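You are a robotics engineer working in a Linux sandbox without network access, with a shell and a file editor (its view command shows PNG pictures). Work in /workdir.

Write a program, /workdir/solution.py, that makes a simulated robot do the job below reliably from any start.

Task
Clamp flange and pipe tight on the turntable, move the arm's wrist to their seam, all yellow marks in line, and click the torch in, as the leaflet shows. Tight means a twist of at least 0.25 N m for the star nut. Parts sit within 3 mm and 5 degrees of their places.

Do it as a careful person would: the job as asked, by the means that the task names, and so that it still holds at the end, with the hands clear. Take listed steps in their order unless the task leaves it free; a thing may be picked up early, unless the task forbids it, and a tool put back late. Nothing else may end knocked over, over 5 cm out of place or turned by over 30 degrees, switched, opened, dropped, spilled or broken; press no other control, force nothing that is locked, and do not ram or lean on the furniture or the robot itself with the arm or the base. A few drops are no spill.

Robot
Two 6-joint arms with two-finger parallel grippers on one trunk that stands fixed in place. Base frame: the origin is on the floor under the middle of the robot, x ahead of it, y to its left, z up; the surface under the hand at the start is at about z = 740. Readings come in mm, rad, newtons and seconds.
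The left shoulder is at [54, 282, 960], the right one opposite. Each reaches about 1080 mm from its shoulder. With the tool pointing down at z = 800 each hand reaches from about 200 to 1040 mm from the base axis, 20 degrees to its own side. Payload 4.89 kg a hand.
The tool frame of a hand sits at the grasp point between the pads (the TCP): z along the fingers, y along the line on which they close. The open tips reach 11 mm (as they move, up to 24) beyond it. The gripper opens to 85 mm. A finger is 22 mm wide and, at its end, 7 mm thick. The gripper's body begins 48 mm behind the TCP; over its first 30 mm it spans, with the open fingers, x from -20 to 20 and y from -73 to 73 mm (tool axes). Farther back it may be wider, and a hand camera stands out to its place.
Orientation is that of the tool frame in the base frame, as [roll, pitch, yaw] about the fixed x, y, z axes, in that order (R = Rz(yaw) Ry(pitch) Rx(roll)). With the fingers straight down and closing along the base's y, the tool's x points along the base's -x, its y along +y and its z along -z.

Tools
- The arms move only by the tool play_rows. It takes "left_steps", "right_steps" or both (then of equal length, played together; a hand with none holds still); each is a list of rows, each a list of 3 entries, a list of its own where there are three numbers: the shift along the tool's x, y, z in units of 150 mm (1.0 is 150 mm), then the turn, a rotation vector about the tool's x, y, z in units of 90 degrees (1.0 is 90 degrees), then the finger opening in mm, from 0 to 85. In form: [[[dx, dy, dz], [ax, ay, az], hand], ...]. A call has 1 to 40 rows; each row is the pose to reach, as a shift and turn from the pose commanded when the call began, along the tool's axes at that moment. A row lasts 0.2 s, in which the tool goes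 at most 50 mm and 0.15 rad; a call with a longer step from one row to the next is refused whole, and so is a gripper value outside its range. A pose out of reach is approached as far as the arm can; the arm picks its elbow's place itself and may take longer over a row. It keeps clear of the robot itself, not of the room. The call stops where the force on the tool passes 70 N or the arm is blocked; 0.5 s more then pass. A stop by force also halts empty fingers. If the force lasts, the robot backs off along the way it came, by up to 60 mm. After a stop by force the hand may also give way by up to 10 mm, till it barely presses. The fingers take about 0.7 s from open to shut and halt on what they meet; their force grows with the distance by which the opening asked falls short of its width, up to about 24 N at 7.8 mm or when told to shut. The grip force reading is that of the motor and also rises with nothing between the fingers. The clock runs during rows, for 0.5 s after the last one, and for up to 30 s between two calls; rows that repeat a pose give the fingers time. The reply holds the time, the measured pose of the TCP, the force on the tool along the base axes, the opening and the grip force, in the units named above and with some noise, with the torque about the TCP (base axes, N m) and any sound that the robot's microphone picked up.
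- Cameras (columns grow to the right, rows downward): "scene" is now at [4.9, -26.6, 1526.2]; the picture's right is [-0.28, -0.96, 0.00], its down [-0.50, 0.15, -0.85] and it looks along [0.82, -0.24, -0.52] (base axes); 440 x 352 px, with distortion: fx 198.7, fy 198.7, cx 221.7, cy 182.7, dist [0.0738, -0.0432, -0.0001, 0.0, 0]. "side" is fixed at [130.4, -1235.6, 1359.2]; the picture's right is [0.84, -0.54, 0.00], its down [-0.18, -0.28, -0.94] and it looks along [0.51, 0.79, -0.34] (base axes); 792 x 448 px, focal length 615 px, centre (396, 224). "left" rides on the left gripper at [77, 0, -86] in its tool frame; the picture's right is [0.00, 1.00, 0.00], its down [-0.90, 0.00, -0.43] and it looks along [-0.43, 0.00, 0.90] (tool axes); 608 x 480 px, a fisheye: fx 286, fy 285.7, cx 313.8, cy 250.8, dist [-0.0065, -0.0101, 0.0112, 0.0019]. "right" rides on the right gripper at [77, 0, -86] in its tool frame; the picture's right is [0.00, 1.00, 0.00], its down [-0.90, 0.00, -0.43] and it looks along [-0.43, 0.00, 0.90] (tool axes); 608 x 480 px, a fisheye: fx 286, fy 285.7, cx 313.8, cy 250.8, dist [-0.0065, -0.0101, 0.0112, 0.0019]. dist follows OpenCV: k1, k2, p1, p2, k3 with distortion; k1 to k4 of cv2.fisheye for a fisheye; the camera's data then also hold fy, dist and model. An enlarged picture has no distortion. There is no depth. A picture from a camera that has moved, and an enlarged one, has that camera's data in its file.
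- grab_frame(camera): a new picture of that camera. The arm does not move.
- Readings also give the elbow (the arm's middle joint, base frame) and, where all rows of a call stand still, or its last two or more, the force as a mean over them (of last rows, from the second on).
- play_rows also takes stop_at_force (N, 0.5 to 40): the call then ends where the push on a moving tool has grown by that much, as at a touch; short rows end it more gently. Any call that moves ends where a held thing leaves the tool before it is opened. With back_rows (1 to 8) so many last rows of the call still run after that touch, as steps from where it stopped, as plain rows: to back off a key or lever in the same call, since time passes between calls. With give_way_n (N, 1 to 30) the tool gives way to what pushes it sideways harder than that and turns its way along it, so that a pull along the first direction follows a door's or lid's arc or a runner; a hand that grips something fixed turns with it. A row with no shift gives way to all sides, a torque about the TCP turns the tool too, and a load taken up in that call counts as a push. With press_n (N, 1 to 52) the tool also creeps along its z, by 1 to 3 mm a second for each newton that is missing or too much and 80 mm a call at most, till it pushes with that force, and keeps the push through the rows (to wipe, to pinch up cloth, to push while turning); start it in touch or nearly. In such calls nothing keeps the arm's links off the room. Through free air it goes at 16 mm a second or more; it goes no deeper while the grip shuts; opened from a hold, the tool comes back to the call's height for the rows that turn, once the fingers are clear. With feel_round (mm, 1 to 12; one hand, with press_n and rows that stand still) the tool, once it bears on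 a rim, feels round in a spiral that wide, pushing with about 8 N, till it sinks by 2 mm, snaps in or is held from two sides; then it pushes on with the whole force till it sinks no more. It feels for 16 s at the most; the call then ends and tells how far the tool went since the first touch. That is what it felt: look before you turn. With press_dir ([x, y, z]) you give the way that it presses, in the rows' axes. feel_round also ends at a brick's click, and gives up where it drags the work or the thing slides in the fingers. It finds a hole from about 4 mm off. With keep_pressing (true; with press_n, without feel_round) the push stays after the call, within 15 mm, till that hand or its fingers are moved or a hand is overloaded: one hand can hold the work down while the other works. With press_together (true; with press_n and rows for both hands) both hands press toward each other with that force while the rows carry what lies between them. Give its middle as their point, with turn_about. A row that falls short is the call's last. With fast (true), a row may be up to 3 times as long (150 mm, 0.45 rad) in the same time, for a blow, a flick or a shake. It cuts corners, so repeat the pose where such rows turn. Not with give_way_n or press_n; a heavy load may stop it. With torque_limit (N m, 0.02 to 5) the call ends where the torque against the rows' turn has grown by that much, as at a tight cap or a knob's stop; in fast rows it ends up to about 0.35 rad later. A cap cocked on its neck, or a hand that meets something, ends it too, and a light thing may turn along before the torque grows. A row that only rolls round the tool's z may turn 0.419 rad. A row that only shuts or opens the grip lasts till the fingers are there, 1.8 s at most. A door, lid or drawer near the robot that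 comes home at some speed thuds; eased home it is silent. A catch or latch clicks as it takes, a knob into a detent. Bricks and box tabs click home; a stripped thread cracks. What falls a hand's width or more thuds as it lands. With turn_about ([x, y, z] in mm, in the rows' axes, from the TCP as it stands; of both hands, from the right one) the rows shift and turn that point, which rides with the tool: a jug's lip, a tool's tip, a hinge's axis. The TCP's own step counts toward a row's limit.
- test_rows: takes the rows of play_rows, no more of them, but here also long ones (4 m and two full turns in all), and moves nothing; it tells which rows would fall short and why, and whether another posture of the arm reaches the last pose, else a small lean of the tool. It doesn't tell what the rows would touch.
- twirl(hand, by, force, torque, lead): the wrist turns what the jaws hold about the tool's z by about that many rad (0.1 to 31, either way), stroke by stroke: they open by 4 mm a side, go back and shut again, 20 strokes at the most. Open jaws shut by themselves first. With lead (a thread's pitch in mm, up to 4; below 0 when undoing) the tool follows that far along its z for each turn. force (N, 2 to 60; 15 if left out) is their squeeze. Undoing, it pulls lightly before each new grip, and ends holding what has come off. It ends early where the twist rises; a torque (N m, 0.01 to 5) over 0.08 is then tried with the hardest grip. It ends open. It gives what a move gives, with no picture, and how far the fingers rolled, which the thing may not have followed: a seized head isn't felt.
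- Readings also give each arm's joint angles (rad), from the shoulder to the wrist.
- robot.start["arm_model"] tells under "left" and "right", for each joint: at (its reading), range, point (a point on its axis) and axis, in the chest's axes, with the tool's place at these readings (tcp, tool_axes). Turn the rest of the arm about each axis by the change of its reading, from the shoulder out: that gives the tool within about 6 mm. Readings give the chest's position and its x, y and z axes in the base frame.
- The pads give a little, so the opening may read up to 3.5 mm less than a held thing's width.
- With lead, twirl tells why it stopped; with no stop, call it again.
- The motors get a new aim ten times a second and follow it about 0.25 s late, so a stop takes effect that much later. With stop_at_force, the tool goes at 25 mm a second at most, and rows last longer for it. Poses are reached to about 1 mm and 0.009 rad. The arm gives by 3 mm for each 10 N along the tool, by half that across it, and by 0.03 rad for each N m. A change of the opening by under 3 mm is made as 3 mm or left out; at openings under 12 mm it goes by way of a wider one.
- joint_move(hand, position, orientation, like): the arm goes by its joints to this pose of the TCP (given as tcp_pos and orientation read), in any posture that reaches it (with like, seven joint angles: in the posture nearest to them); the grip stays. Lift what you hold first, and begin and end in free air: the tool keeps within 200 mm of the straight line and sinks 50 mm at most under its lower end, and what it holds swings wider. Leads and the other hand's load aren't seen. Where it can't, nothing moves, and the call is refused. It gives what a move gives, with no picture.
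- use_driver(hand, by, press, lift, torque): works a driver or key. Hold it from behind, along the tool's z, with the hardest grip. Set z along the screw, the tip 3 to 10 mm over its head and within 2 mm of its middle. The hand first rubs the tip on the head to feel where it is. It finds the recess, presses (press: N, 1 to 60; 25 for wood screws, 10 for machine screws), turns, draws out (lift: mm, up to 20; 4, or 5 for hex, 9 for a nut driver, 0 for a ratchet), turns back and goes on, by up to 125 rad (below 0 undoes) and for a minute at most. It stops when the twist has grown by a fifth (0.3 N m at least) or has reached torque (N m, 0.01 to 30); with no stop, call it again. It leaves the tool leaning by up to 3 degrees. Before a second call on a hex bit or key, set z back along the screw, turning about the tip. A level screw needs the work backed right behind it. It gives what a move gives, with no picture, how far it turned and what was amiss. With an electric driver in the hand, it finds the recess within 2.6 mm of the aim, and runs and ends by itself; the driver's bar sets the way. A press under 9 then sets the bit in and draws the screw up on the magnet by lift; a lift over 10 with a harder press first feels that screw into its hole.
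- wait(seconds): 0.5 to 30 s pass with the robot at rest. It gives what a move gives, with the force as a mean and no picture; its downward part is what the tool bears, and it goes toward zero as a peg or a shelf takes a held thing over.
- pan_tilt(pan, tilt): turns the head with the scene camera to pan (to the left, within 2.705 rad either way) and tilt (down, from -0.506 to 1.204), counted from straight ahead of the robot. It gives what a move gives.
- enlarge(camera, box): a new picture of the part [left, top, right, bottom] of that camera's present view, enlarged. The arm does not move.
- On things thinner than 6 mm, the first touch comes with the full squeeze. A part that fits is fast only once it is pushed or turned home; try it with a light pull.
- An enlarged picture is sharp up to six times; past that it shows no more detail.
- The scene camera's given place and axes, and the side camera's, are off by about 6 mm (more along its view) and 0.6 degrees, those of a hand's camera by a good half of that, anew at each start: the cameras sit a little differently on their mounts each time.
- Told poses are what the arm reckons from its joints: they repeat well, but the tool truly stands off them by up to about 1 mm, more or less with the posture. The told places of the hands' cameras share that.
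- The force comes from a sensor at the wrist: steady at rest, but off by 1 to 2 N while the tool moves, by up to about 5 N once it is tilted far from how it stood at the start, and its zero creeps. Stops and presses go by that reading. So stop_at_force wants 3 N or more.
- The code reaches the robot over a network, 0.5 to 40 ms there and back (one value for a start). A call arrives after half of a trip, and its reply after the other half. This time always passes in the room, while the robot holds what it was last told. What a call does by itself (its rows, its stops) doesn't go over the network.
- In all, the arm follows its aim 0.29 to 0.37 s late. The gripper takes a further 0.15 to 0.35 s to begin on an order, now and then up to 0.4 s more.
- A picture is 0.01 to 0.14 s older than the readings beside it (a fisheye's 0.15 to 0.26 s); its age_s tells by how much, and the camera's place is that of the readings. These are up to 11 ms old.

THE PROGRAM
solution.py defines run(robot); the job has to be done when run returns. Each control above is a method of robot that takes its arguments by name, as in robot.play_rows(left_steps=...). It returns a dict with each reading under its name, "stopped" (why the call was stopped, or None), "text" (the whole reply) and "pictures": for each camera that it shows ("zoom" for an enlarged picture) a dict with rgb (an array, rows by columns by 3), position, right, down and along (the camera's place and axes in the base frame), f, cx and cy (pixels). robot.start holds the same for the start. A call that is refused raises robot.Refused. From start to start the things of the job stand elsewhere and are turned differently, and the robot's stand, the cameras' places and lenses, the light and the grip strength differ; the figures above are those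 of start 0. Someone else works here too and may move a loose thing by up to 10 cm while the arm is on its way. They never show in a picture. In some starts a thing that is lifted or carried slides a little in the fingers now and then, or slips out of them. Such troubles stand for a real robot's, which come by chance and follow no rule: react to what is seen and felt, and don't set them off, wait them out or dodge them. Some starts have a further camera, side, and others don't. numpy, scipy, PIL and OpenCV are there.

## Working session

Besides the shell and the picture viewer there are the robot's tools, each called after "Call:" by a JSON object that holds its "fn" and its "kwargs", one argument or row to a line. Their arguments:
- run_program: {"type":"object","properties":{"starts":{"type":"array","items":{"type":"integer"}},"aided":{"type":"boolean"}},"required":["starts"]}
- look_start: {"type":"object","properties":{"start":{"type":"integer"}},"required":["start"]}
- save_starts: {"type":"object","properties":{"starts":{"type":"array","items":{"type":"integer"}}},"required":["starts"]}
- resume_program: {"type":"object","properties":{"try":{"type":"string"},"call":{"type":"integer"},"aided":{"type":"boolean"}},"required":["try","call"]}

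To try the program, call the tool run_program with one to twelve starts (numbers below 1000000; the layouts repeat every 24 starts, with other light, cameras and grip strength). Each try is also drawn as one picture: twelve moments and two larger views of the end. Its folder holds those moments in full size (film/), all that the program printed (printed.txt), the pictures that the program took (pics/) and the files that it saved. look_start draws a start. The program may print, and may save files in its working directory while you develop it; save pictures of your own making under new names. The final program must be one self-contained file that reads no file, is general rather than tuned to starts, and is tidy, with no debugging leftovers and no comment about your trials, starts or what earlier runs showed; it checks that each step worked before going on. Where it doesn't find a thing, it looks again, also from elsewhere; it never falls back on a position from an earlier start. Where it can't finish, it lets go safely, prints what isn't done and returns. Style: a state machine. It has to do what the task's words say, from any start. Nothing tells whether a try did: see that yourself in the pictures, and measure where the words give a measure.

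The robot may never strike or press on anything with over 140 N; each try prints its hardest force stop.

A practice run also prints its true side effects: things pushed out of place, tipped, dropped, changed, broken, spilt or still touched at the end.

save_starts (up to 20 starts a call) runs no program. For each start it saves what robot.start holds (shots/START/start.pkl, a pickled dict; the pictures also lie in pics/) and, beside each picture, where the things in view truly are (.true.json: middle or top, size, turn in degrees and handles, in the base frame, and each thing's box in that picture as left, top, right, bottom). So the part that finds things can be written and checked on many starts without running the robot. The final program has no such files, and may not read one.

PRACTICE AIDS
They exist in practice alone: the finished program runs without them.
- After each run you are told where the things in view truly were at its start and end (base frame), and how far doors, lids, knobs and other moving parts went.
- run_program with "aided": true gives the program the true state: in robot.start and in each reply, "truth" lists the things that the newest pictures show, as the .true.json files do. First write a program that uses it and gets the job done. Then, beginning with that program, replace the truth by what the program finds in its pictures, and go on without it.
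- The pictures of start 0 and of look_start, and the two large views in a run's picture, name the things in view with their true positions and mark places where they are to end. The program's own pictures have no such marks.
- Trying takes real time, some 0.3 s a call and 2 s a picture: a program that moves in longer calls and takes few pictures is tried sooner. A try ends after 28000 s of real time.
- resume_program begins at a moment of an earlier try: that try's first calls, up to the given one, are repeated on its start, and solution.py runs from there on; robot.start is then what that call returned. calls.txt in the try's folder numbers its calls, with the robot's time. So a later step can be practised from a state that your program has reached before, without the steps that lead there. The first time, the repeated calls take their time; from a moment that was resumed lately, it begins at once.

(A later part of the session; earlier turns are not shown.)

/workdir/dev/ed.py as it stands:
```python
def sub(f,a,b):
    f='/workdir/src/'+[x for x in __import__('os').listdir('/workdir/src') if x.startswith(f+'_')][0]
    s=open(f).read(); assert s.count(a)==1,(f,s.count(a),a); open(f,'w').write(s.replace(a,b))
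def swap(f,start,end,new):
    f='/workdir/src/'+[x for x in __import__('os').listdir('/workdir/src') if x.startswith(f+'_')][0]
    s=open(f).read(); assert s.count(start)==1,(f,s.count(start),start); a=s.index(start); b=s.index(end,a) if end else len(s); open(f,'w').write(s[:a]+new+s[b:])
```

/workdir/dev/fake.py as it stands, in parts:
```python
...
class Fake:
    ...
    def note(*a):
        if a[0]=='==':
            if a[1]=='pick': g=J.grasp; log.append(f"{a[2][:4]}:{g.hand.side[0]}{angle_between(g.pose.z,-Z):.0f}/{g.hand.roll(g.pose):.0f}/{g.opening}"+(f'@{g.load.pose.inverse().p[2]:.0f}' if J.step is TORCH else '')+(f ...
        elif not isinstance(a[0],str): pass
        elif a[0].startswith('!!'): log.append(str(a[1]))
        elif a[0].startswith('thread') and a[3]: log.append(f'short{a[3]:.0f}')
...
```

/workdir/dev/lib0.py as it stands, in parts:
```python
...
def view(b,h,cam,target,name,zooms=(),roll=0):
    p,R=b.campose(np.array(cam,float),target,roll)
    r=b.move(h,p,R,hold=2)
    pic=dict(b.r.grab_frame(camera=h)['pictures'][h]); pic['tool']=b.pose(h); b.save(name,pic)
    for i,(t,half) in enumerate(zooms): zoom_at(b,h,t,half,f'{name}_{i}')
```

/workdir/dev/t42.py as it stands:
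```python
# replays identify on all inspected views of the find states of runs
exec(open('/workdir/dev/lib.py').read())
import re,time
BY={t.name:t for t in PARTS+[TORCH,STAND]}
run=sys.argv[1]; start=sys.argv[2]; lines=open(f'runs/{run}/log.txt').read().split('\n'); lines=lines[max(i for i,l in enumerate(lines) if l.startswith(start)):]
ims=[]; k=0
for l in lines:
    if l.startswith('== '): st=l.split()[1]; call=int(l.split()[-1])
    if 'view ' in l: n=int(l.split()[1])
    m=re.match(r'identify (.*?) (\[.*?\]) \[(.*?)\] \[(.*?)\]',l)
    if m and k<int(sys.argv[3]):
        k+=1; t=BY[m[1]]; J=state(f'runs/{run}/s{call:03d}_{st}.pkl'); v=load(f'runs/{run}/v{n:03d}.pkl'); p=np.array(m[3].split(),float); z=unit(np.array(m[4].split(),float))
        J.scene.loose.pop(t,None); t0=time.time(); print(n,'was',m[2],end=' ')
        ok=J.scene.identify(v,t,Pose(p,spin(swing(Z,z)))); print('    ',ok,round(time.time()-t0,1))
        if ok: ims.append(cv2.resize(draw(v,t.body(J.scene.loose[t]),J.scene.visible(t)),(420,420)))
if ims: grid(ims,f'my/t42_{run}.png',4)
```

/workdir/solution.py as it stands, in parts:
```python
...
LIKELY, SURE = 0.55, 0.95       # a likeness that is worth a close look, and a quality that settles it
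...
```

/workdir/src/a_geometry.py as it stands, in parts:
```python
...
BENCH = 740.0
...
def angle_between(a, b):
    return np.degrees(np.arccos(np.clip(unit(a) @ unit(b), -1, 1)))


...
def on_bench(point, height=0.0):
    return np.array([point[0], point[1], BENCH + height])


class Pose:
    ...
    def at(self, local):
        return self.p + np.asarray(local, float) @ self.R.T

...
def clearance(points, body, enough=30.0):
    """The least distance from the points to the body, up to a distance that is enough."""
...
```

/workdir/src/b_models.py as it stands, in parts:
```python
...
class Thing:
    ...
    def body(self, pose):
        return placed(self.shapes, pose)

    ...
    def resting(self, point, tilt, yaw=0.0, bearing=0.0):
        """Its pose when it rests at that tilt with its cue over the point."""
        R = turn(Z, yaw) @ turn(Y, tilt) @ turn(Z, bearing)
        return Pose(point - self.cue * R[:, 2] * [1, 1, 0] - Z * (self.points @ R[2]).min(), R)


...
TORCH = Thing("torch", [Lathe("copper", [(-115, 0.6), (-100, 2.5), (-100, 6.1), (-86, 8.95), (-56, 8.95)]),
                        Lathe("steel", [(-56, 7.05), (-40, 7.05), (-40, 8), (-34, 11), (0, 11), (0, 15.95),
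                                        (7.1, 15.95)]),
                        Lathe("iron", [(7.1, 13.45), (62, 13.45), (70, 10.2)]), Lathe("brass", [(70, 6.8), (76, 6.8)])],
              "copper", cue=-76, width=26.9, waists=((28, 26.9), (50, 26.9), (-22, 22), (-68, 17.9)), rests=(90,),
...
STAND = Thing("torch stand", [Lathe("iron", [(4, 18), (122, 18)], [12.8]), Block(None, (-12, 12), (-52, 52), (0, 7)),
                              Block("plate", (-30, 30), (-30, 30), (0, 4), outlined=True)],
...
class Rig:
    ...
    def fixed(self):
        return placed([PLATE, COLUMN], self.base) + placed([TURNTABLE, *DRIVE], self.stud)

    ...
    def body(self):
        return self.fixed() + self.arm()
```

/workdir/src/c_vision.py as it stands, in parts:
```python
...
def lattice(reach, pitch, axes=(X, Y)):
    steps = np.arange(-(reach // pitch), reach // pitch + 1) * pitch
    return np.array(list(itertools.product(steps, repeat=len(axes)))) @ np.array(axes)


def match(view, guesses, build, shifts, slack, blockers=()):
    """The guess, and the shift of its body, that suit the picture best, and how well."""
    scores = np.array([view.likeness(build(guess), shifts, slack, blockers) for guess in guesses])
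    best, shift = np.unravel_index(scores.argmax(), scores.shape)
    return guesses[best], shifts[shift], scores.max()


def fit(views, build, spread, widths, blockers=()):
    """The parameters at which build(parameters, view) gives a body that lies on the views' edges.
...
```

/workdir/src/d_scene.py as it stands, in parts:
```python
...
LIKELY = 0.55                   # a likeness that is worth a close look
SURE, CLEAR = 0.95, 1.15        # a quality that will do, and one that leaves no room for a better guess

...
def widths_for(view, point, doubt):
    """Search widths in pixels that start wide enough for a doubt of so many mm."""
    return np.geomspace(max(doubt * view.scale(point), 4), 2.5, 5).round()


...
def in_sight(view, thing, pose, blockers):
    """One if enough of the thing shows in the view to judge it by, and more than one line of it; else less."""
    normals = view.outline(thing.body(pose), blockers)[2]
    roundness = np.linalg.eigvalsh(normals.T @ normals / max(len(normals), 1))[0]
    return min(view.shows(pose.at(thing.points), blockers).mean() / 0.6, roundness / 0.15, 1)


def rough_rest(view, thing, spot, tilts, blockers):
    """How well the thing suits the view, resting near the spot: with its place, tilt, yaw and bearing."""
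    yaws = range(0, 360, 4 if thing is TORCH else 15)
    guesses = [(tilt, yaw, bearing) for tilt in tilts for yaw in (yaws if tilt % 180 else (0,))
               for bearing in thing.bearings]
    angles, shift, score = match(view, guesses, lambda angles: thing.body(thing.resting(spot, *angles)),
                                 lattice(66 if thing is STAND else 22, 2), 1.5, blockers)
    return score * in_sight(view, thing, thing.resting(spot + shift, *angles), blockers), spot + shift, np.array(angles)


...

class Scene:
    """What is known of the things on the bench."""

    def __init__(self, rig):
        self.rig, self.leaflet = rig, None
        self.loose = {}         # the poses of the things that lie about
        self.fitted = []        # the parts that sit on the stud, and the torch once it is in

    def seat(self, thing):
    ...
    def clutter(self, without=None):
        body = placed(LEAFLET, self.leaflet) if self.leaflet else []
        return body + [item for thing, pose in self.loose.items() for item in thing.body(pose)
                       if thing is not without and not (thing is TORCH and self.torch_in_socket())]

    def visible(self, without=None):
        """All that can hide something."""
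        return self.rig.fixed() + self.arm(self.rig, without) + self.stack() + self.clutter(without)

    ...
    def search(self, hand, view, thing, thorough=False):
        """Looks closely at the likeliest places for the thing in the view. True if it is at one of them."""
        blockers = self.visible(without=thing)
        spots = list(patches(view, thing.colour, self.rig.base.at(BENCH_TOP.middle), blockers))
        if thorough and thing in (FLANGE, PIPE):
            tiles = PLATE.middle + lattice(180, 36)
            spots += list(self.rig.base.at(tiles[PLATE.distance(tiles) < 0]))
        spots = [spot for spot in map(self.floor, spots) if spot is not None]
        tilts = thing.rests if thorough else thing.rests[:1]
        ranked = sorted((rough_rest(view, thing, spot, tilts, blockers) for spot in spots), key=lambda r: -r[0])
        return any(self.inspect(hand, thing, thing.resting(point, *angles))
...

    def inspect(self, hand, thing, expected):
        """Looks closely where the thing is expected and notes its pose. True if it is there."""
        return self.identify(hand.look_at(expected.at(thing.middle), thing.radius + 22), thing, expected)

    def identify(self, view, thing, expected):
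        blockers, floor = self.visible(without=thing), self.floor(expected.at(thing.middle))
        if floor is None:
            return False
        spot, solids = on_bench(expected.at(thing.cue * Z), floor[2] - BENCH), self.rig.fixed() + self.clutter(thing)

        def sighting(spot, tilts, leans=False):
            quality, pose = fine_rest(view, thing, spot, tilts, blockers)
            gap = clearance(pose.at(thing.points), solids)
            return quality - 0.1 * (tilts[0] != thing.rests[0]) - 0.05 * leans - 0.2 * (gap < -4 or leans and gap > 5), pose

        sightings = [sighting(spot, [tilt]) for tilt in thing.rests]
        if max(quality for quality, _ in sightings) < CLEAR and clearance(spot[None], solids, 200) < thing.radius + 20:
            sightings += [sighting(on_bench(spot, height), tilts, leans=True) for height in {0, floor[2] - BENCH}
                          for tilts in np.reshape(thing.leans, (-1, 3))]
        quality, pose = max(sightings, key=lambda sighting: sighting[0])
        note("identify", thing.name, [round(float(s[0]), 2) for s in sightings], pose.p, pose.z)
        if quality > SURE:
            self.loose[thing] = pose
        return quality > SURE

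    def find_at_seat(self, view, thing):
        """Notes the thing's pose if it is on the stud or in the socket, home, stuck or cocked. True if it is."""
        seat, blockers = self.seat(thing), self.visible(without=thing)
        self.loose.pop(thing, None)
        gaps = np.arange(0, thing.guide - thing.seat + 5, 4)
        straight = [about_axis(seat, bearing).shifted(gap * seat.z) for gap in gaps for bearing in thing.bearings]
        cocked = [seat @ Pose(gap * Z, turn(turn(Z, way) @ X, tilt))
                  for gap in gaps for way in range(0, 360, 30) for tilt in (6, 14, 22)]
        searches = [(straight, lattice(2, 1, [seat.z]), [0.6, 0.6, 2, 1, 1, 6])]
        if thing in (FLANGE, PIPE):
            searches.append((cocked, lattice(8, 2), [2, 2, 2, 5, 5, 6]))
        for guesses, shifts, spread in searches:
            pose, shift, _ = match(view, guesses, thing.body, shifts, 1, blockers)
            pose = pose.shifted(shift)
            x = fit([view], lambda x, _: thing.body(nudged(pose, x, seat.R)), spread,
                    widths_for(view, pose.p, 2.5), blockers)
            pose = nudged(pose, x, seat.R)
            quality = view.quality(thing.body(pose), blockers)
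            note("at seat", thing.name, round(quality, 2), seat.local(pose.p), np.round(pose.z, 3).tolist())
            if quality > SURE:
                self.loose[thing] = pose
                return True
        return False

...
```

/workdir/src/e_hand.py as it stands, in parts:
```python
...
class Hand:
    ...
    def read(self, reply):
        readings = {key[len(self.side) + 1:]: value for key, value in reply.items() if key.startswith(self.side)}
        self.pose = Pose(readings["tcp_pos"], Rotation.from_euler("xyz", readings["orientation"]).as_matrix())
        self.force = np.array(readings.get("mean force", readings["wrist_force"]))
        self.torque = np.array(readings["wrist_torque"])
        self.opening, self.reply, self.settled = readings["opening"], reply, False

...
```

View /workdir/my/t46.png

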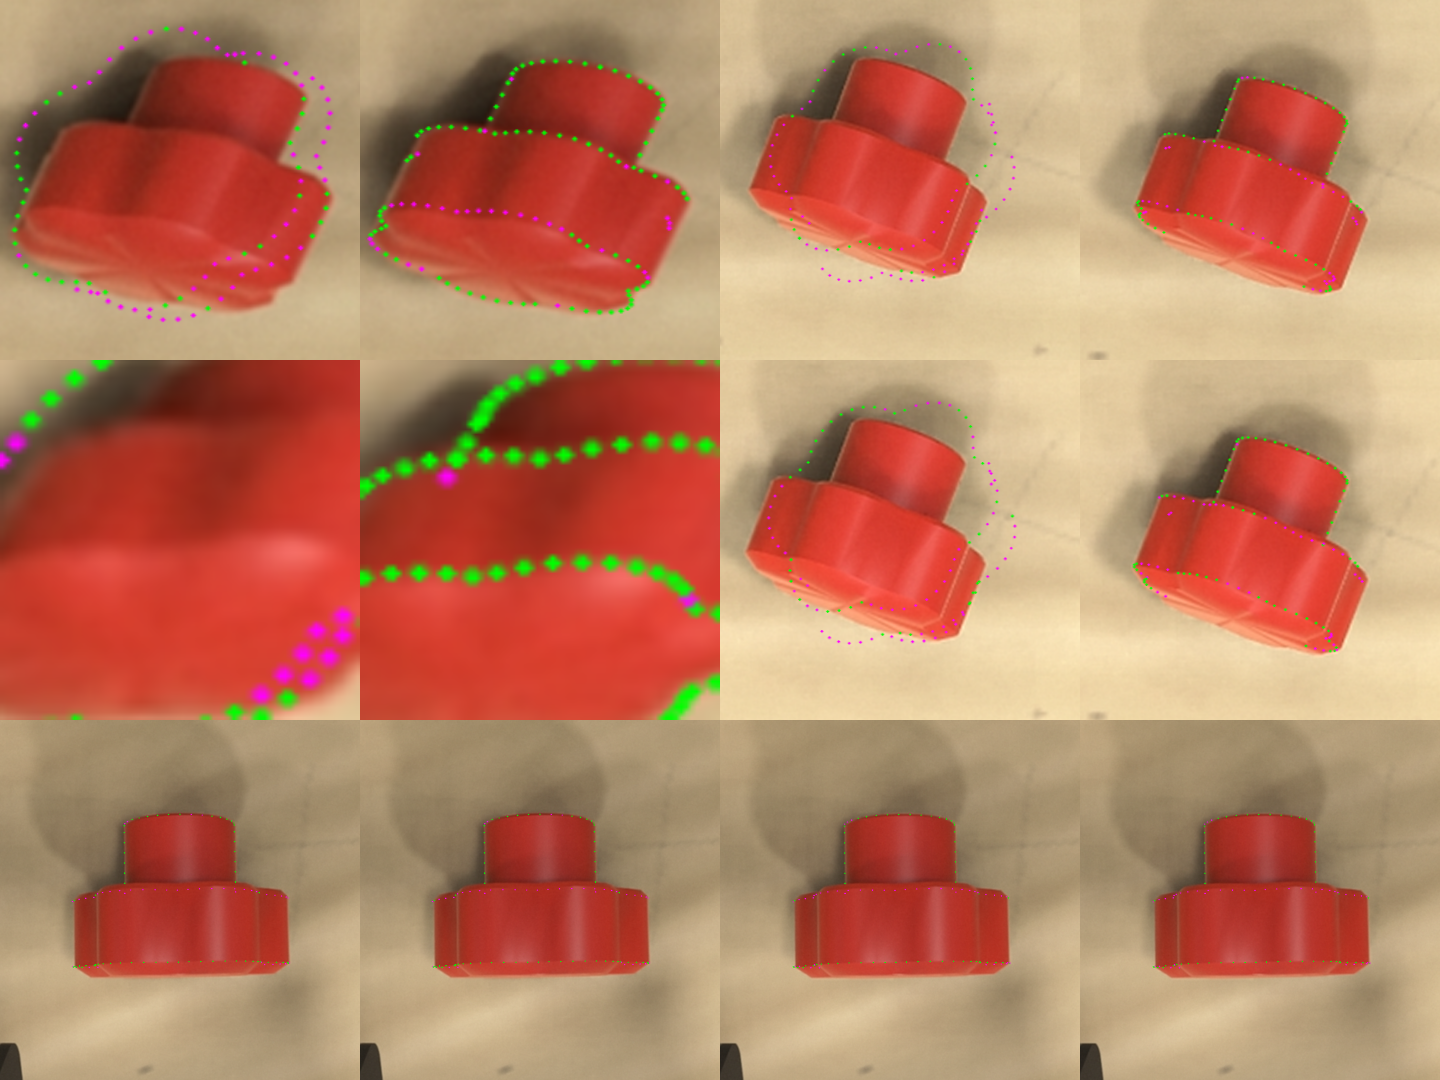

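```bash
cd /workdir && python - <<'EOF'
exec(open('dev/ed.py').read())
swap('d','def rough_rest(','class Scene:','''def rough_rests(view, thing, ways, blockers):
    """For each spot and tilt of the ways, and each yaw: the likeness, best first, the place and the angles."""
    shifts, rests = lattice(66 if thing is STAND else 22, 2), []
    for spot, tilt in ways:
        for yaw in range(0, 360, 4 if thing is TORCH else 15) if tilt % 180 else (0,):
            guesses = [np.array([tilt, yaw, bearing]) for bearing in thing.bearings]
            angles, shift, score = match(view, guesses, lambda angles: thing.body(thing.resting(spot, *angles)),
                                         shifts, 1.5, blockers)
            rests.append((score, spot + shift, angles))
    return sorted(rests, key=lambda rest: -rest[0])


def fine_rests(view, thing, ways, blockers):
    """The likeliest rests whose axes differ, each fitted to the view: its quality, first tilt and pose."""
    axes = []
    for _, point, angles in rough_rests(view, thing, ways, blockers):
        axis = thing.resting(point, *angles).z
        if len(axes) < 10 and all(angle_between(axis, other) > 16 for other in axes):
            axes.append(axis)
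            spread = [3, 3, 1, 3, 6, 6] if angles[0] % 180 else [3, 3, 0.1, 0.1, 0.1, 6]
            x = fit([view], lambda x, _: thing.body(thing.resting(point + x[:3], *angles + x[3:])), spread,
                    widths_for(view, point, 4), blockers)
            pose = thing.resting(point + x[:3], *angles + x[3:])
            yield view.quality(thing.body(pose), blockers) * in_sight(view, thing, pose, blockers), angles[0], pose


''')
sub('d','''        spots = [spot for spot in map(self.floor, spots) if spot is not None]
        tilts = thing.rests if thorough else thing.rests[:1]
        ranked = sorted((rough_rest(view, thing, spot, tilts, blockers) for spot in spots), key=lambda r: -r[0])
        return any(self.inspect(hand, thing, thing.resting(point, *angles))
                   for score, point, angles in ranked[:5 if thorough else 3] if score > LIKELY)
''','''        tilts, places = thing.rests if thorough else thing.rests[:1], []
        for spot in (spot for spot in map(self.floor, spots) if spot is not None):
            score, point, angles = rough_rests(view, thing, itertools.product([spot], tilts), blockers)[0]
            pose = thing.resting(point, *angles)
            places.append((score * in_sight(view, thing, pose, blockers), pose))
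        places.sort(key=lambda place: -place[0])
        return any(self.inspect(hand, thing, pose) for score, pose in places[:5 if thorough else 3] if score > LIKELY)
''')
swap('d','    def identify(self','    def find_at_seat','''    def identify(self, view, thing, expected):
        """Tries the thing as it should rest, then as it can rest, then leaning on what is next to it."""
        blockers, floor = self.visible(without=thing), self.floor(expected.at(thing.middle))
        if floor is None:
            return False
        spot, solids = on_bench(expected.at(thing.cue * Z), floor[2] - BENCH), self.rig.fixed() + self.clutter(thing)
        trials = [[(spot, tilt)] for tilt in thing.rests]
        if clearance(spot[None], solids, 200) < thing.radius + 20:
            trials += [[(on_bench(spot, height), tilt) for tilt in thing.leans] for height in {0, floor[2] - BENCH}]
        best, found = SURE, None
        for ways in trials:
            for quality, tilt, pose in fine_rests(view, thing, ways, blockers) if best < CLEAR else ():
                gap, leans = clearance(pose.at(thing.points), solids), tilt not in thing.rests
                quality -= 0.1 * (tilt != thing.rests[0]) + 0.05 * leans + 0.2 * (gap < -4 or leans and gap > 5)
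                if quality > best:
                    best, found = quality, pose
        note("identify", thing.name, [round(float(best), 2)], *((found.p, found.z) if found else ("none at", spot)))
        if found:
            self.loose[thing] = found
        return bool(found)

''')
sub('d','SURE, CLEAR = 0.95, 1.15','SURE, CLEAR = 0.95, 1.25')
EOF
sed -i 's/if m and k<int(sys.argv\[3\]):/if m and k<int(sys.argv[3]) and m[3][0] in " 0123456789":/' dev/t42.py
export OMP_NUM_THREADS=1; (python dev/t42.py 021_start3 "DROP mandrel" 6; python dev/t42.py 021_start8 "DROP washer" 4; python dev/t42.py 021_start0 "DROP star" 14; python dev/t42.py 021_start7 "DROP pipe" 22) | paste - - > /tmp/a.txt & (python dev/t42.py 021_start6 "DROP star" 16; python dev/t42.py 021_start5 "DROP flange" 14) | paste - - ; wait; cat /tmp/a.txt
```

```text
212 was [1.17, 0.78, 0.82, 0.91] identify star nut [1.1] [726.42 -47.8  740.  ] [-0.  0.  1.]	     True 19.0
215 was [0.93, 0.7, 0.77, 0.85] identify star nut [1.25] [726.66 -48.56 772.91] [ 0.26 -0.02 -0.97]	     True 20.2
217 was [0.88, 0.73, 0.81, 0.83] identify star nut [1.29] [726.56 -49.1  772.9 ] [ 0.27  0.01 -0.96]	     True 20.7
222 was [0.93, 0.91, 0.79, 0.82] identify star nut [1.07] [726.26 -48.31 773.53] [ 0.25 -0.   -0.97]	     True 18.5
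227 was [0.88, 0.8, 0.94, 0.8] identify star nut [1.07] [726.62 -46.71 773.62] [ 0.26  0.   -0.97]	     True 18.7
231 was [0.98, 0.9, 0.81, 0.78] identify star nut [1.06] [726.33 -47.4  773.51] [ 0.25 -0.   -0.97]	     True 16.8
234 was [0.99, 0.79, 0.78, 0.85] identify star nut [1.27] [726.9  -49.03 773.06] [ 0.26  0.01 -0.97]	     True 19.9
253 was [0.9, 0.8, 0.62, 1.16] identify star nut [1.17] [674.59 -98.26 770.  ] [ 0.  0. -1.]	     True 2.3
256 was [0.87, 0.8, 0.78, 1.22] identify star nut [1.23] [674.63 -98.12 769.99] [ 0. -0. -1.]	     True 1.9
268 was [0.68, 0.47, 0.33, 0.51] identify star nut [1.16] [646.81 -96.75 748.88] [-0.11  0.83  0.55]	     True 2.2
270 was [0.77, 1.14, 0.35, 0.62] identify star nut [1.17] [646.89 -96.8  748.93] [-0.12  0.83  0.55]	     True 1.9
273 was [0.74, 1.12, 0.64, 0.52] identify star nut [1.11] [646.82 -96.31 749.78] [-0.12  0.84  0.54]	     True 1.8
285 was [1.48, 0.78, 0.62, 0.6] identify star nut [1.48] [640.54 -94.85 739.98] [0. 0. 1.]	     True 0.1
344 was [1.42] identify torch stand [1.42] [ 869.23 -509.67  740.  ] [0. 0. 1.]	     True 0.1
345 was [1.36] identify torch [1.36] [1022.3  -401.46  755.78] [-0.99  0.12  0.  ]	     True 1.0
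348 was [1.25] identify torch [1.24] [1023.38 -402.28  755.69] [-0.99  0.12  0.  ]	     True 1.0
91 was [0.69, 0.5] identify flange [0.95] none at [ 979.7 -760.4  740. ]	     False 0.3
93 was [0.4, 0.56] identify flange [0.95] none at [ 752.5 -182.6  748. ]	     False 2.8
98 was [0.0, -0.3] identify flange [0.95] none at [ 919.2 -385.6  748. ]	     False 2.0
99 was [0.55, 0.54] identify flange [0.95] none at [ 925.5 -128.6  748. ]	     False 2.6
100 was [0.56, 0.56] identify flange [0.95] none at [ 913.98 -161.75  748.  ]	     False 2.0
105 was [0.83, 0.65] identify flange [0.95] none at [1007.  -637.8  740. ]	     False 0.3
106 was [0.51, 0.49] identify flange [0.95] none at [ 773.2 -142.9  748. ]	     False 2.1
107 was [0.51, 0.48] identify flange [0.95] none at [ 773.  -142.9  748. ]	     False 2.1
111 was [0.63, 0.46] identify flange [0.95] none at [ 929.  -132.5  748. ]	     False 2.4
112 was [0.64, 0.46] identify flange [0.95] none at [ 929.  -132.3  748. ]	     False 2.5
113 was [0.61, 0.56] identify flange [0.95] none at [ 773.5 -132.9  748. ]	     False 2.6
117 was [0.55, 0.59] identify flange [0.95] none at [ 769.52 -439.72  748.  ]	     False 2.7
118 was [0.59, 0.61] identify flange [0.95] none at [ 769.22 -439.62  748.  ]	     False 2.7
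119 was [0.48, 0.57] identify flange [0.95] none at [ 750.7 -196.4  748. ]	     False 2.6
63 was [0.73, 0.68, 0.56] identify mandrel [0.95] none at [ 753.5 -159.8  748. ]	     False 7.8
68 was [0.62, 0.78, 0.59] identify mandrel [1.16] [ 748.03 -147.26  764.29] [ 0.24 -0.97 -0.02]	     True 7.1
69 was [0.52, 0.66, 0.51] identify mandrel [0.95] none at [ 881.31 -538.2   740.  ]	     False 3.5
74 was [0.76, 0.68, 0.5] identify mandrel [1.15] [ 747.93 -145.51  764.36] [ 0.23 -0.97 -0.02]	     True 3.5
78 was [0.73, 0.72, 0.65] identify mandrel [1.16] [ 747.73 -146.66  764.3 ] [ 0.23 -0.97 -0.02]	     True 3.7
82 was [0.38, 0.28, 0.26] identify mandrel [0.95] none at [ 891.7 -552.3  740. ]	     False 0.5
205 was [0.85, 0.8] identify washer [1.16] [784.77 -43.55 745.44] [-0.28 -0.    0.96]	     True 1.8
210 was [0.71, 0.67] identify washer [1.05] [785.08 -42.66 745.85] [-0.29 -0.    0.96]	     True 1.8
217 was [0.96, 1.05] identify washer [1.19] [784.46 -43.01 745.72] [-0.28 -0.    0.96]	     True 1.5
222 was [0.87, 0.8] identify washer [1.16] [784.79 -43.57 745.43] [-0.28 -0.01  0.96]	     True 1.8
230 was [0.7, 0.74, 0.81, 0.66] identify star nut [1.09] [748.62 206.03 748.99] [ 0.74 -0.38  0.55]	     True 2.1
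235 was [0.77, 0.72, 0.8, 0.64] identify star nut [1.04] [748.37 204.01 749.68] [ 0.76 -0.37  0.54]	     True 2.1
240 was [0.65, 0.93, 0.74, 0.63] identify star nut [1.27] [747.88 206.63 749.95] [ 0.77 -0.37  0.53]	     True 0.8
244 was [0.78, 0.81, 0.84, 0.68] identify star nut [1.24] [747.51 206.15 749.77] [ 0.77 -0.36  0.53]	     True 1.8
255 was [0.78, 0.77, 0.8, 0.66] identify star nut [1.02] [748.69 204.01 749.8 ] [ 0.76 -0.35  0.54]	     True 2.0
260 was [0.81, 1.24, 0.78, 0.69] identify star nut [1.22] [747.78 207.47 749.91] [ 0.77 -0.37  0.53]	     True 1.6
263 was [0.62, 0.93, 0.51, 0.62] identify star nut [1.06] [747.44 204.21 750.41] [ 0.77 -0.35  0.53]	     True 2.3
265 was [0.61, 1.1, 0.63, 0.66] identify star nut [0.98] [748.27 204.18 749.01] [ 0.74 -0.37  0.56]	     True 2.3
277 was [1.49, 0.78, 0.66, 0.6] identify star nut [1.5] [709.24 169.96 739.98] [0. 0. 1.]	     True 0.1
336 was [1.35] identify torch stand [1.37] [ 869.59 -559.63  740.03] [0. 0. 1.]	     True 0.2
337 was [1.29] identify torch [1.29] [ 906.44 -474.77  755.81] [ 0.71  0.7  -0.  ]	     True 1.3
340 was [1.35] identify torch [1.35] [ 907.2  -475.47  755.64] [ 0.71  0.7  -0.01]	     True 1.3
352 was [1.31] identify torch stand [1.31] [ 869.89 -559.78  740.03] [0. 0. 1.]	     True 0.1
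353 was [1.28] identify torch [1.27] [ 821.14 -495.69  756.01] [ 0.84 -0.54  0.04]	     True 1.3
129 was [0.55, 0.5] identify pipe [0.95] none at [901.3 -28.4 748. ]	     False 3.3
130 was [0.73, 0.54] identify pipe [1.11] [883.04 -28.56 760.03] [0.72 0.   0.7 ]	     True 3.3
131 was [0.76, 0.51] identify pipe [1.11] [883.18 -28.46 759.95] [ 0.72 -0.    0.7 ]	     True 3.4
136 was [0.72, 0.84] identify pipe [0.95] none at [ 857.4 -427.6  740. ]	     False 1.8
137 was [0.15, 0.51] identify pipe [0.95] none at [ 927.7 -266.   748. ]	     False 2.7
138 was [0.53, 0.52] identify pipe [0.95] none at [579.1 355.  740. ]	     False 0.3
143 was [0.5, 0.64] identify pipe [1.13] [809.59  40.18 756.79] [-0.11  0.99  0.  ]	     True 0.3
144 was [0.74, 0.75] identify pipe [1.04] [ 883.21 -330.64  759.79] [ 0.71 -0.    0.7 ]	     True 3.1
145 was [0.76, 0.63] identify pipe [1.03] [ 882.84 -327.95  760.06] [ 0.71 -0.    0.7 ]	     True 3.7
149 was [0.46, 0.62] identify pipe [0.95] none at [806.4  63.9 740. ]	     False 0.4
150 was [0.67, 0.73] identify pipe [0.95] none at [ 855.35 -433.06  740.  ]	     False 2.1
151 was [0.61, 0.48] identify pipe [0.95] none at [896.9 -41.7 748. ]	     False 2.5
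155 was [0.63, 0.65] identify pipe [0.95] none at [ 931.8 -322.2  748. ]	     False 3.5
156 was [0.73, 0.47] identify pipe [0.95] none at [ 810.2 -157.9  748. ]	     False 3.1
157 was [0.55, 0.57] identify pipe [0.95] none at [ 769.18 -327.8   748.  ]	     False 3.1
165 was [0.67, 0.81] identify pipe [0.95] none at [ 856.8 -428.4  740. ]	     False 1.9
166 was [0.24, 0.53] identify pipe [0.95] none at [ 927.2 -265.5  748. ]	     False 2.9
167 was [0.52, 1.13] identify pipe [1.13] [805.73  89.61 756.44] [ 0.11 -0.99 -0.  ]	     True 0.4
171 was [0.46, 1.19] identify pipe [1.2] [803.47  87.9  756.68] [ 0.11 -0.99 -0.01]	     True 0.4
183 was [1.47, 0.68] identify pipe [1.47] [780.07  79.45 739.97] [-0.  0.  1.]	     True 0.1
199 was [1.44, 0.7] identify washer [1.44] [ 692.69 -196.62  740.04] [0. 0. 1.]	     True 0.1
214 was [1.29, 0.56] identify washer [1.28] [ 696.05 -210.76  740.  ] [-0. -0.  1.]	     True 0.1
```

```bash
cd /workdir && OMP_NUM_THREADS=1 python dev/t42.py 021_start7 "DROP pipe" 9 > /dev/null
```

```text
(no output)
```

View /workdir/my/t42_021_start7.png

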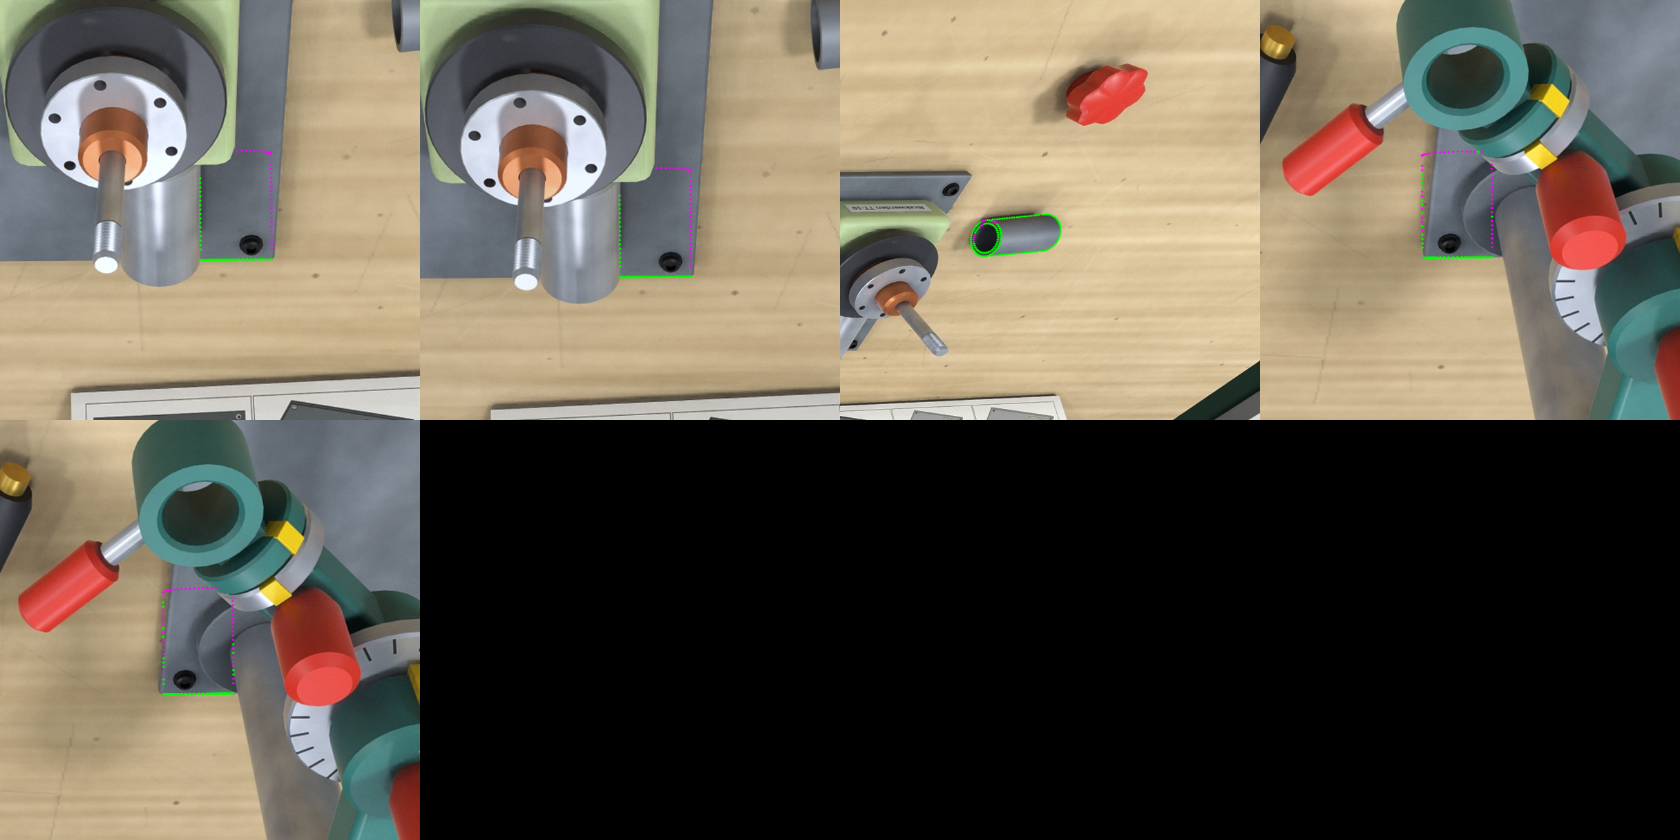

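```bash
cd /workdir && ls && ls src dev bak && wc -l src/*.py && diff -r bak/src_020 src | head -400
```

```text
bak
dev
lst.py
mont.py
my
pics
runs
shots
solution.py
src
start0
bak:
src_018
src_020

dev:
ba.py
ba2.py
brief.sh
build.py
core0.py
drop.py
e1.py
e2.py
e3.py
e4.py
e5.py
e6.py
e7.py
ed.py
fake.py
fit0.py
gist.sh
lib.py
lib0.py
m.py
ortho.py
prof.py
stop_nut.py
t1.py
t10.py
t11.py
t12.py
t13.py
t14.py
t15.py
t16.py
t17.py
t18.py
t19.py
t2.py
t20.py
t21.py
t22.py
t23.py
t24.py
t25.py
t3.py
t30.py
t31.py
t32.py
t33.py
t34.py
t35.py
t36.py
t37.py
t38.py
t39.py
t4.py
t40.py
t41.py
t42.py
t43.py
t44.py
t45.py
t46.py
t5.py
t6.py
t7.py
t8.py
t9.py
torches.pkl
wrap.py
x1.py

src:
a_geometry.py
b_models.py
c_vision.py
d_scene.py
e_hand.py
f_planning.py
g_job.py
  246 src/a_geometry.py
  177 src/b_models.py
  188 src/c_vision.py
  274 src/d_scene.py
  170 src/e_hand.py
  294 src/f_planning.py
  409 src/g_job.py
 1758 total
diff -r bak/src_020/b_models.py src/b_models.py
46a47
>     leans: range = range(7, 90, 10)     # the tilts at which it may lean on something
73c74
<                 grips=((25, 29), (12, 39), (0, 39)), seat=67, guide=STUD_TOP)
---
>                 grips=((25, 29), (12, 39), (0, 39)), seat=67, guide=STUD_TOP, leans=range(7, 180, 10))
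86c87
<             grips=((0, 21),), seat=147, guide=STUD_TOP, bearings=(0, 10, 20, 30, 40, 50))
---
>             grips=((0, 21),), seat=147, guide=STUD_TOP, bearings=(0, 10, 20, 30, 40, 50), leans=range(7, 180, 10))
92c93,94
<               guide=60, grips=tuple((slant, along) for along in (28, 42, 55) for slant in (90, 75, 105, 60, 120)))
---
>               guide=60, grips=tuple((slant, along) for along in (28, 42, 55) for slant in (90, 75, 105, 60, 120)),
>               leans=range(65, 120, 10))
98c100
<               "iron", cue=0, width=36, waists=(), rests=(0,))
---
>               "iron", cue=0, width=36, waists=(), rests=(0,), leans=range(0))
diff -r bak/src_020/d_scene.py src/d_scene.py
3c3,4
< LIKELY, SURE = 0.55, 0.95       # a likeness that is worth a close look, and a quality that settles it
---
> LIKELY = 0.55                   # a likeness that is worth a close look
> SURE, CLEAR = 0.95, 1.25        # a quality that will do, and one that leaves no room for a better guess
77,84c78,101
< def rough_rest(view, thing, spot, tilts, blockers):
<     """How well the thing suits the view, resting near the spot: with its place, tilt, yaw and bearing."""
<     yaws = range(0, 360, 4 if thing is TORCH else 15)
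<     guesses = [(tilt, yaw, bearing) for tilt in tilts for yaw in (yaws if tilt % 180 else (0,))
<                for bearing in thing.bearings]
<     angles, shift, score = match(view, guesses, lambda angles: thing.body(thing.resting(spot, *angles)),
<                                  lattice(66 if thing is STAND else 22, 2), 1.5, blockers)
<     return score * in_sight(view, thing, thing.resting(spot + shift, *angles), blockers), spot + shift, np.array(angles)
---
> def rough_rests(view, thing, ways, blockers):
>     """For each spot and tilt of the ways, and each yaw: the likeness, best first, the place and the angles."""
>     shifts, rests = lattice(66 if thing is STAND else 22, 2), []
>     for spot, tilt in ways:
>         for yaw in range(0, 360, 4 if thing is TORCH else 15) if tilt % 180 else (0,):
>             guesses = [np.array([tilt, yaw, bearing]) for bearing in thing.bearings]
>             angles, shift, score = match(view, guesses, lambda angles: thing.body(thing.resting(spot, *angles)),
>                                          shifts, 1.5, blockers)
>             rests.append((score, spot + shift, angles))
>     return sorted(rests, key=lambda rest: -rest[0])
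> 
> 
> def fine_rests(view, thing, ways, blockers):
>     """The likeliest rests whose axes differ, each fitted to the view: its quality, first tilt and pose."""
>     axes = []
>     for _, point, angles in rough_rests(view, thing, ways, blockers):
>         axis = thing.resting(point, *angles).z
>         if len(axes) < 10 and all(angle_between(axis, other) > 16 for other in axes):
>             axes.append(axis)
>             spread = [3, 3, 1, 3, 6, 6] if angles[0] % 180 else [3, 3, 0.1, 0.1, 0.1, 6]
>             x = fit([view], lambda x, _: thing.body(thing.resting(point + x[:3], *angles + x[3:])), spread,
>                     widths_for(view, point, 4), blockers)
>             pose = thing.resting(point + x[:3], *angles + x[3:])
>             yield view.quality(thing.body(pose), blockers) * in_sight(view, thing, pose, blockers), angles[0], pose
152,156c169,175
<         spots = [spot for spot in map(self.floor, spots) if spot is not None]
<         tilts = thing.rests if thorough else thing.rests[:1]
<         ranked = sorted((rough_rest(view, thing, spot, tilts, blockers) for spot in spots), key=lambda r: -r[0])
<         return any(self.inspect(hand, thing, thing.resting(point, *angles))
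<                    for score, point, angles in ranked[:3] if score > LIKELY)
---
>         tilts, places = thing.rests if thorough else thing.rests[:1], []
>         for spot in (spot for spot in map(self.floor, spots) if spot is not None):
>             score, point, angles = rough_rests(view, thing, itertools.product([spot], tilts), blockers)[0]
>             pose = thing.resting(point, *angles)
>             places.append((score * in_sight(view, thing, pose, blockers), pose))
>         places.sort(key=lambda place: -place[0])
>         return any(self.inspect(hand, thing, pose) for score, pose in places[:5 if thorough else 3] if score > LIKELY)
163,164c182,184
<         blockers, spot = self.visible(without=thing), self.floor(expected.at(thing.middle))
<         if spot is None:
---
>         """Tries the thing as it should rest, then as it can rest, then leaning on what is next to it."""
>         blockers, floor = self.visible(without=thing), self.floor(expected.at(thing.middle))
>         if floor is None:
166,181c186,200
<         spot = on_bench(expected.at(thing.cue * Z), spot[2] - BENCH)
<         sightings = []
<         for tilt in thing.rests:
<             _, point, angles = rough_rest(view, thing, spot, [tilt], blockers)
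<             spread = [3, 3, 1, 3, 6, 6] if tilt % 180 else [3, 3, 0.1, 0.1, 0.1, 6]
<             x = fit([view], lambda x, _: thing.body(thing.resting(point + x[:3], *angles + x[3:])), spread,
<                     widths_for(view, point, 4), blockers)
<             pose = thing.resting(point + x[:3], *angles + x[3:])
<             quality = view.quality(thing.body(pose), blockers) * in_sight(view, thing, pose, blockers)
<             sunk = clearance(pose.at(thing.points), placed([PLATE, COLUMN], self.rig.base)) < -4
<             sightings.append((quality - 0.1 * (tilt != thing.rests[0]) - 0.2 * sunk, pose))
<         quality, pose = max(sightings, key=lambda sighting: sighting[0])
<         note("identify", thing.name, [round(float(s[0]), 2) for s in sightings], pose.p, pose.z)
<         if quality > SURE:
<             self.loose[thing] = pose
<         return quality > SURE
---
>         spot, solids = on_bench(expected.at(thing.cue * Z), floor[2] - BENCH), self.rig.fixed() + self.clutter(thing)
>         trials = [[(spot, tilt)] for tilt in thing.rests]
>         if clearance(spot[None], solids, 200) < thing.radius + 20:
>             trials += [[(on_bench(spot, height), tilt) for tilt in thing.leans] for height in {0, floor[2] - BENCH}]
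>         best, found = SURE, None
>         for ways in trials:
>             for quality, tilt, pose in fine_rests(view, thing, ways, blockers) if best < CLEAR else ():
>                 gap, leans = clearance(pose.at(thing.points), solids), tilt not in thing.rests
>                 quality -= 0.1 * (tilt != thing.rests[0]) + 0.05 * leans + 0.2 * (gap < -4 or leans and gap > 5)
>                 if quality > best:
>                     best, found = quality, pose
>         note("identify", thing.name, [round(float(best), 2)], *((found.p, found.z) if found else ("none at", spot)))
>         if found:
>             self.loose[thing] = found
>         return bool(found)
diff -r bak/src_020/g_job.py src/g_job.py
159c159,162
<         """Finds the leaflet and the parts."""
---
>         """Finds the torch and its stand, the leaflet and the parts."""
>         view = self.overlook(self.right, -280, -120)
>         for thing in (STAND, TORCH):
>             self.scene.search(self.right, view, thing)
199,200d201
<             if thing is TORCH and STAND in self.scene.loose:
<                 self.scene.inspect(hand, STAND, self.scene.loose[STAND])
```

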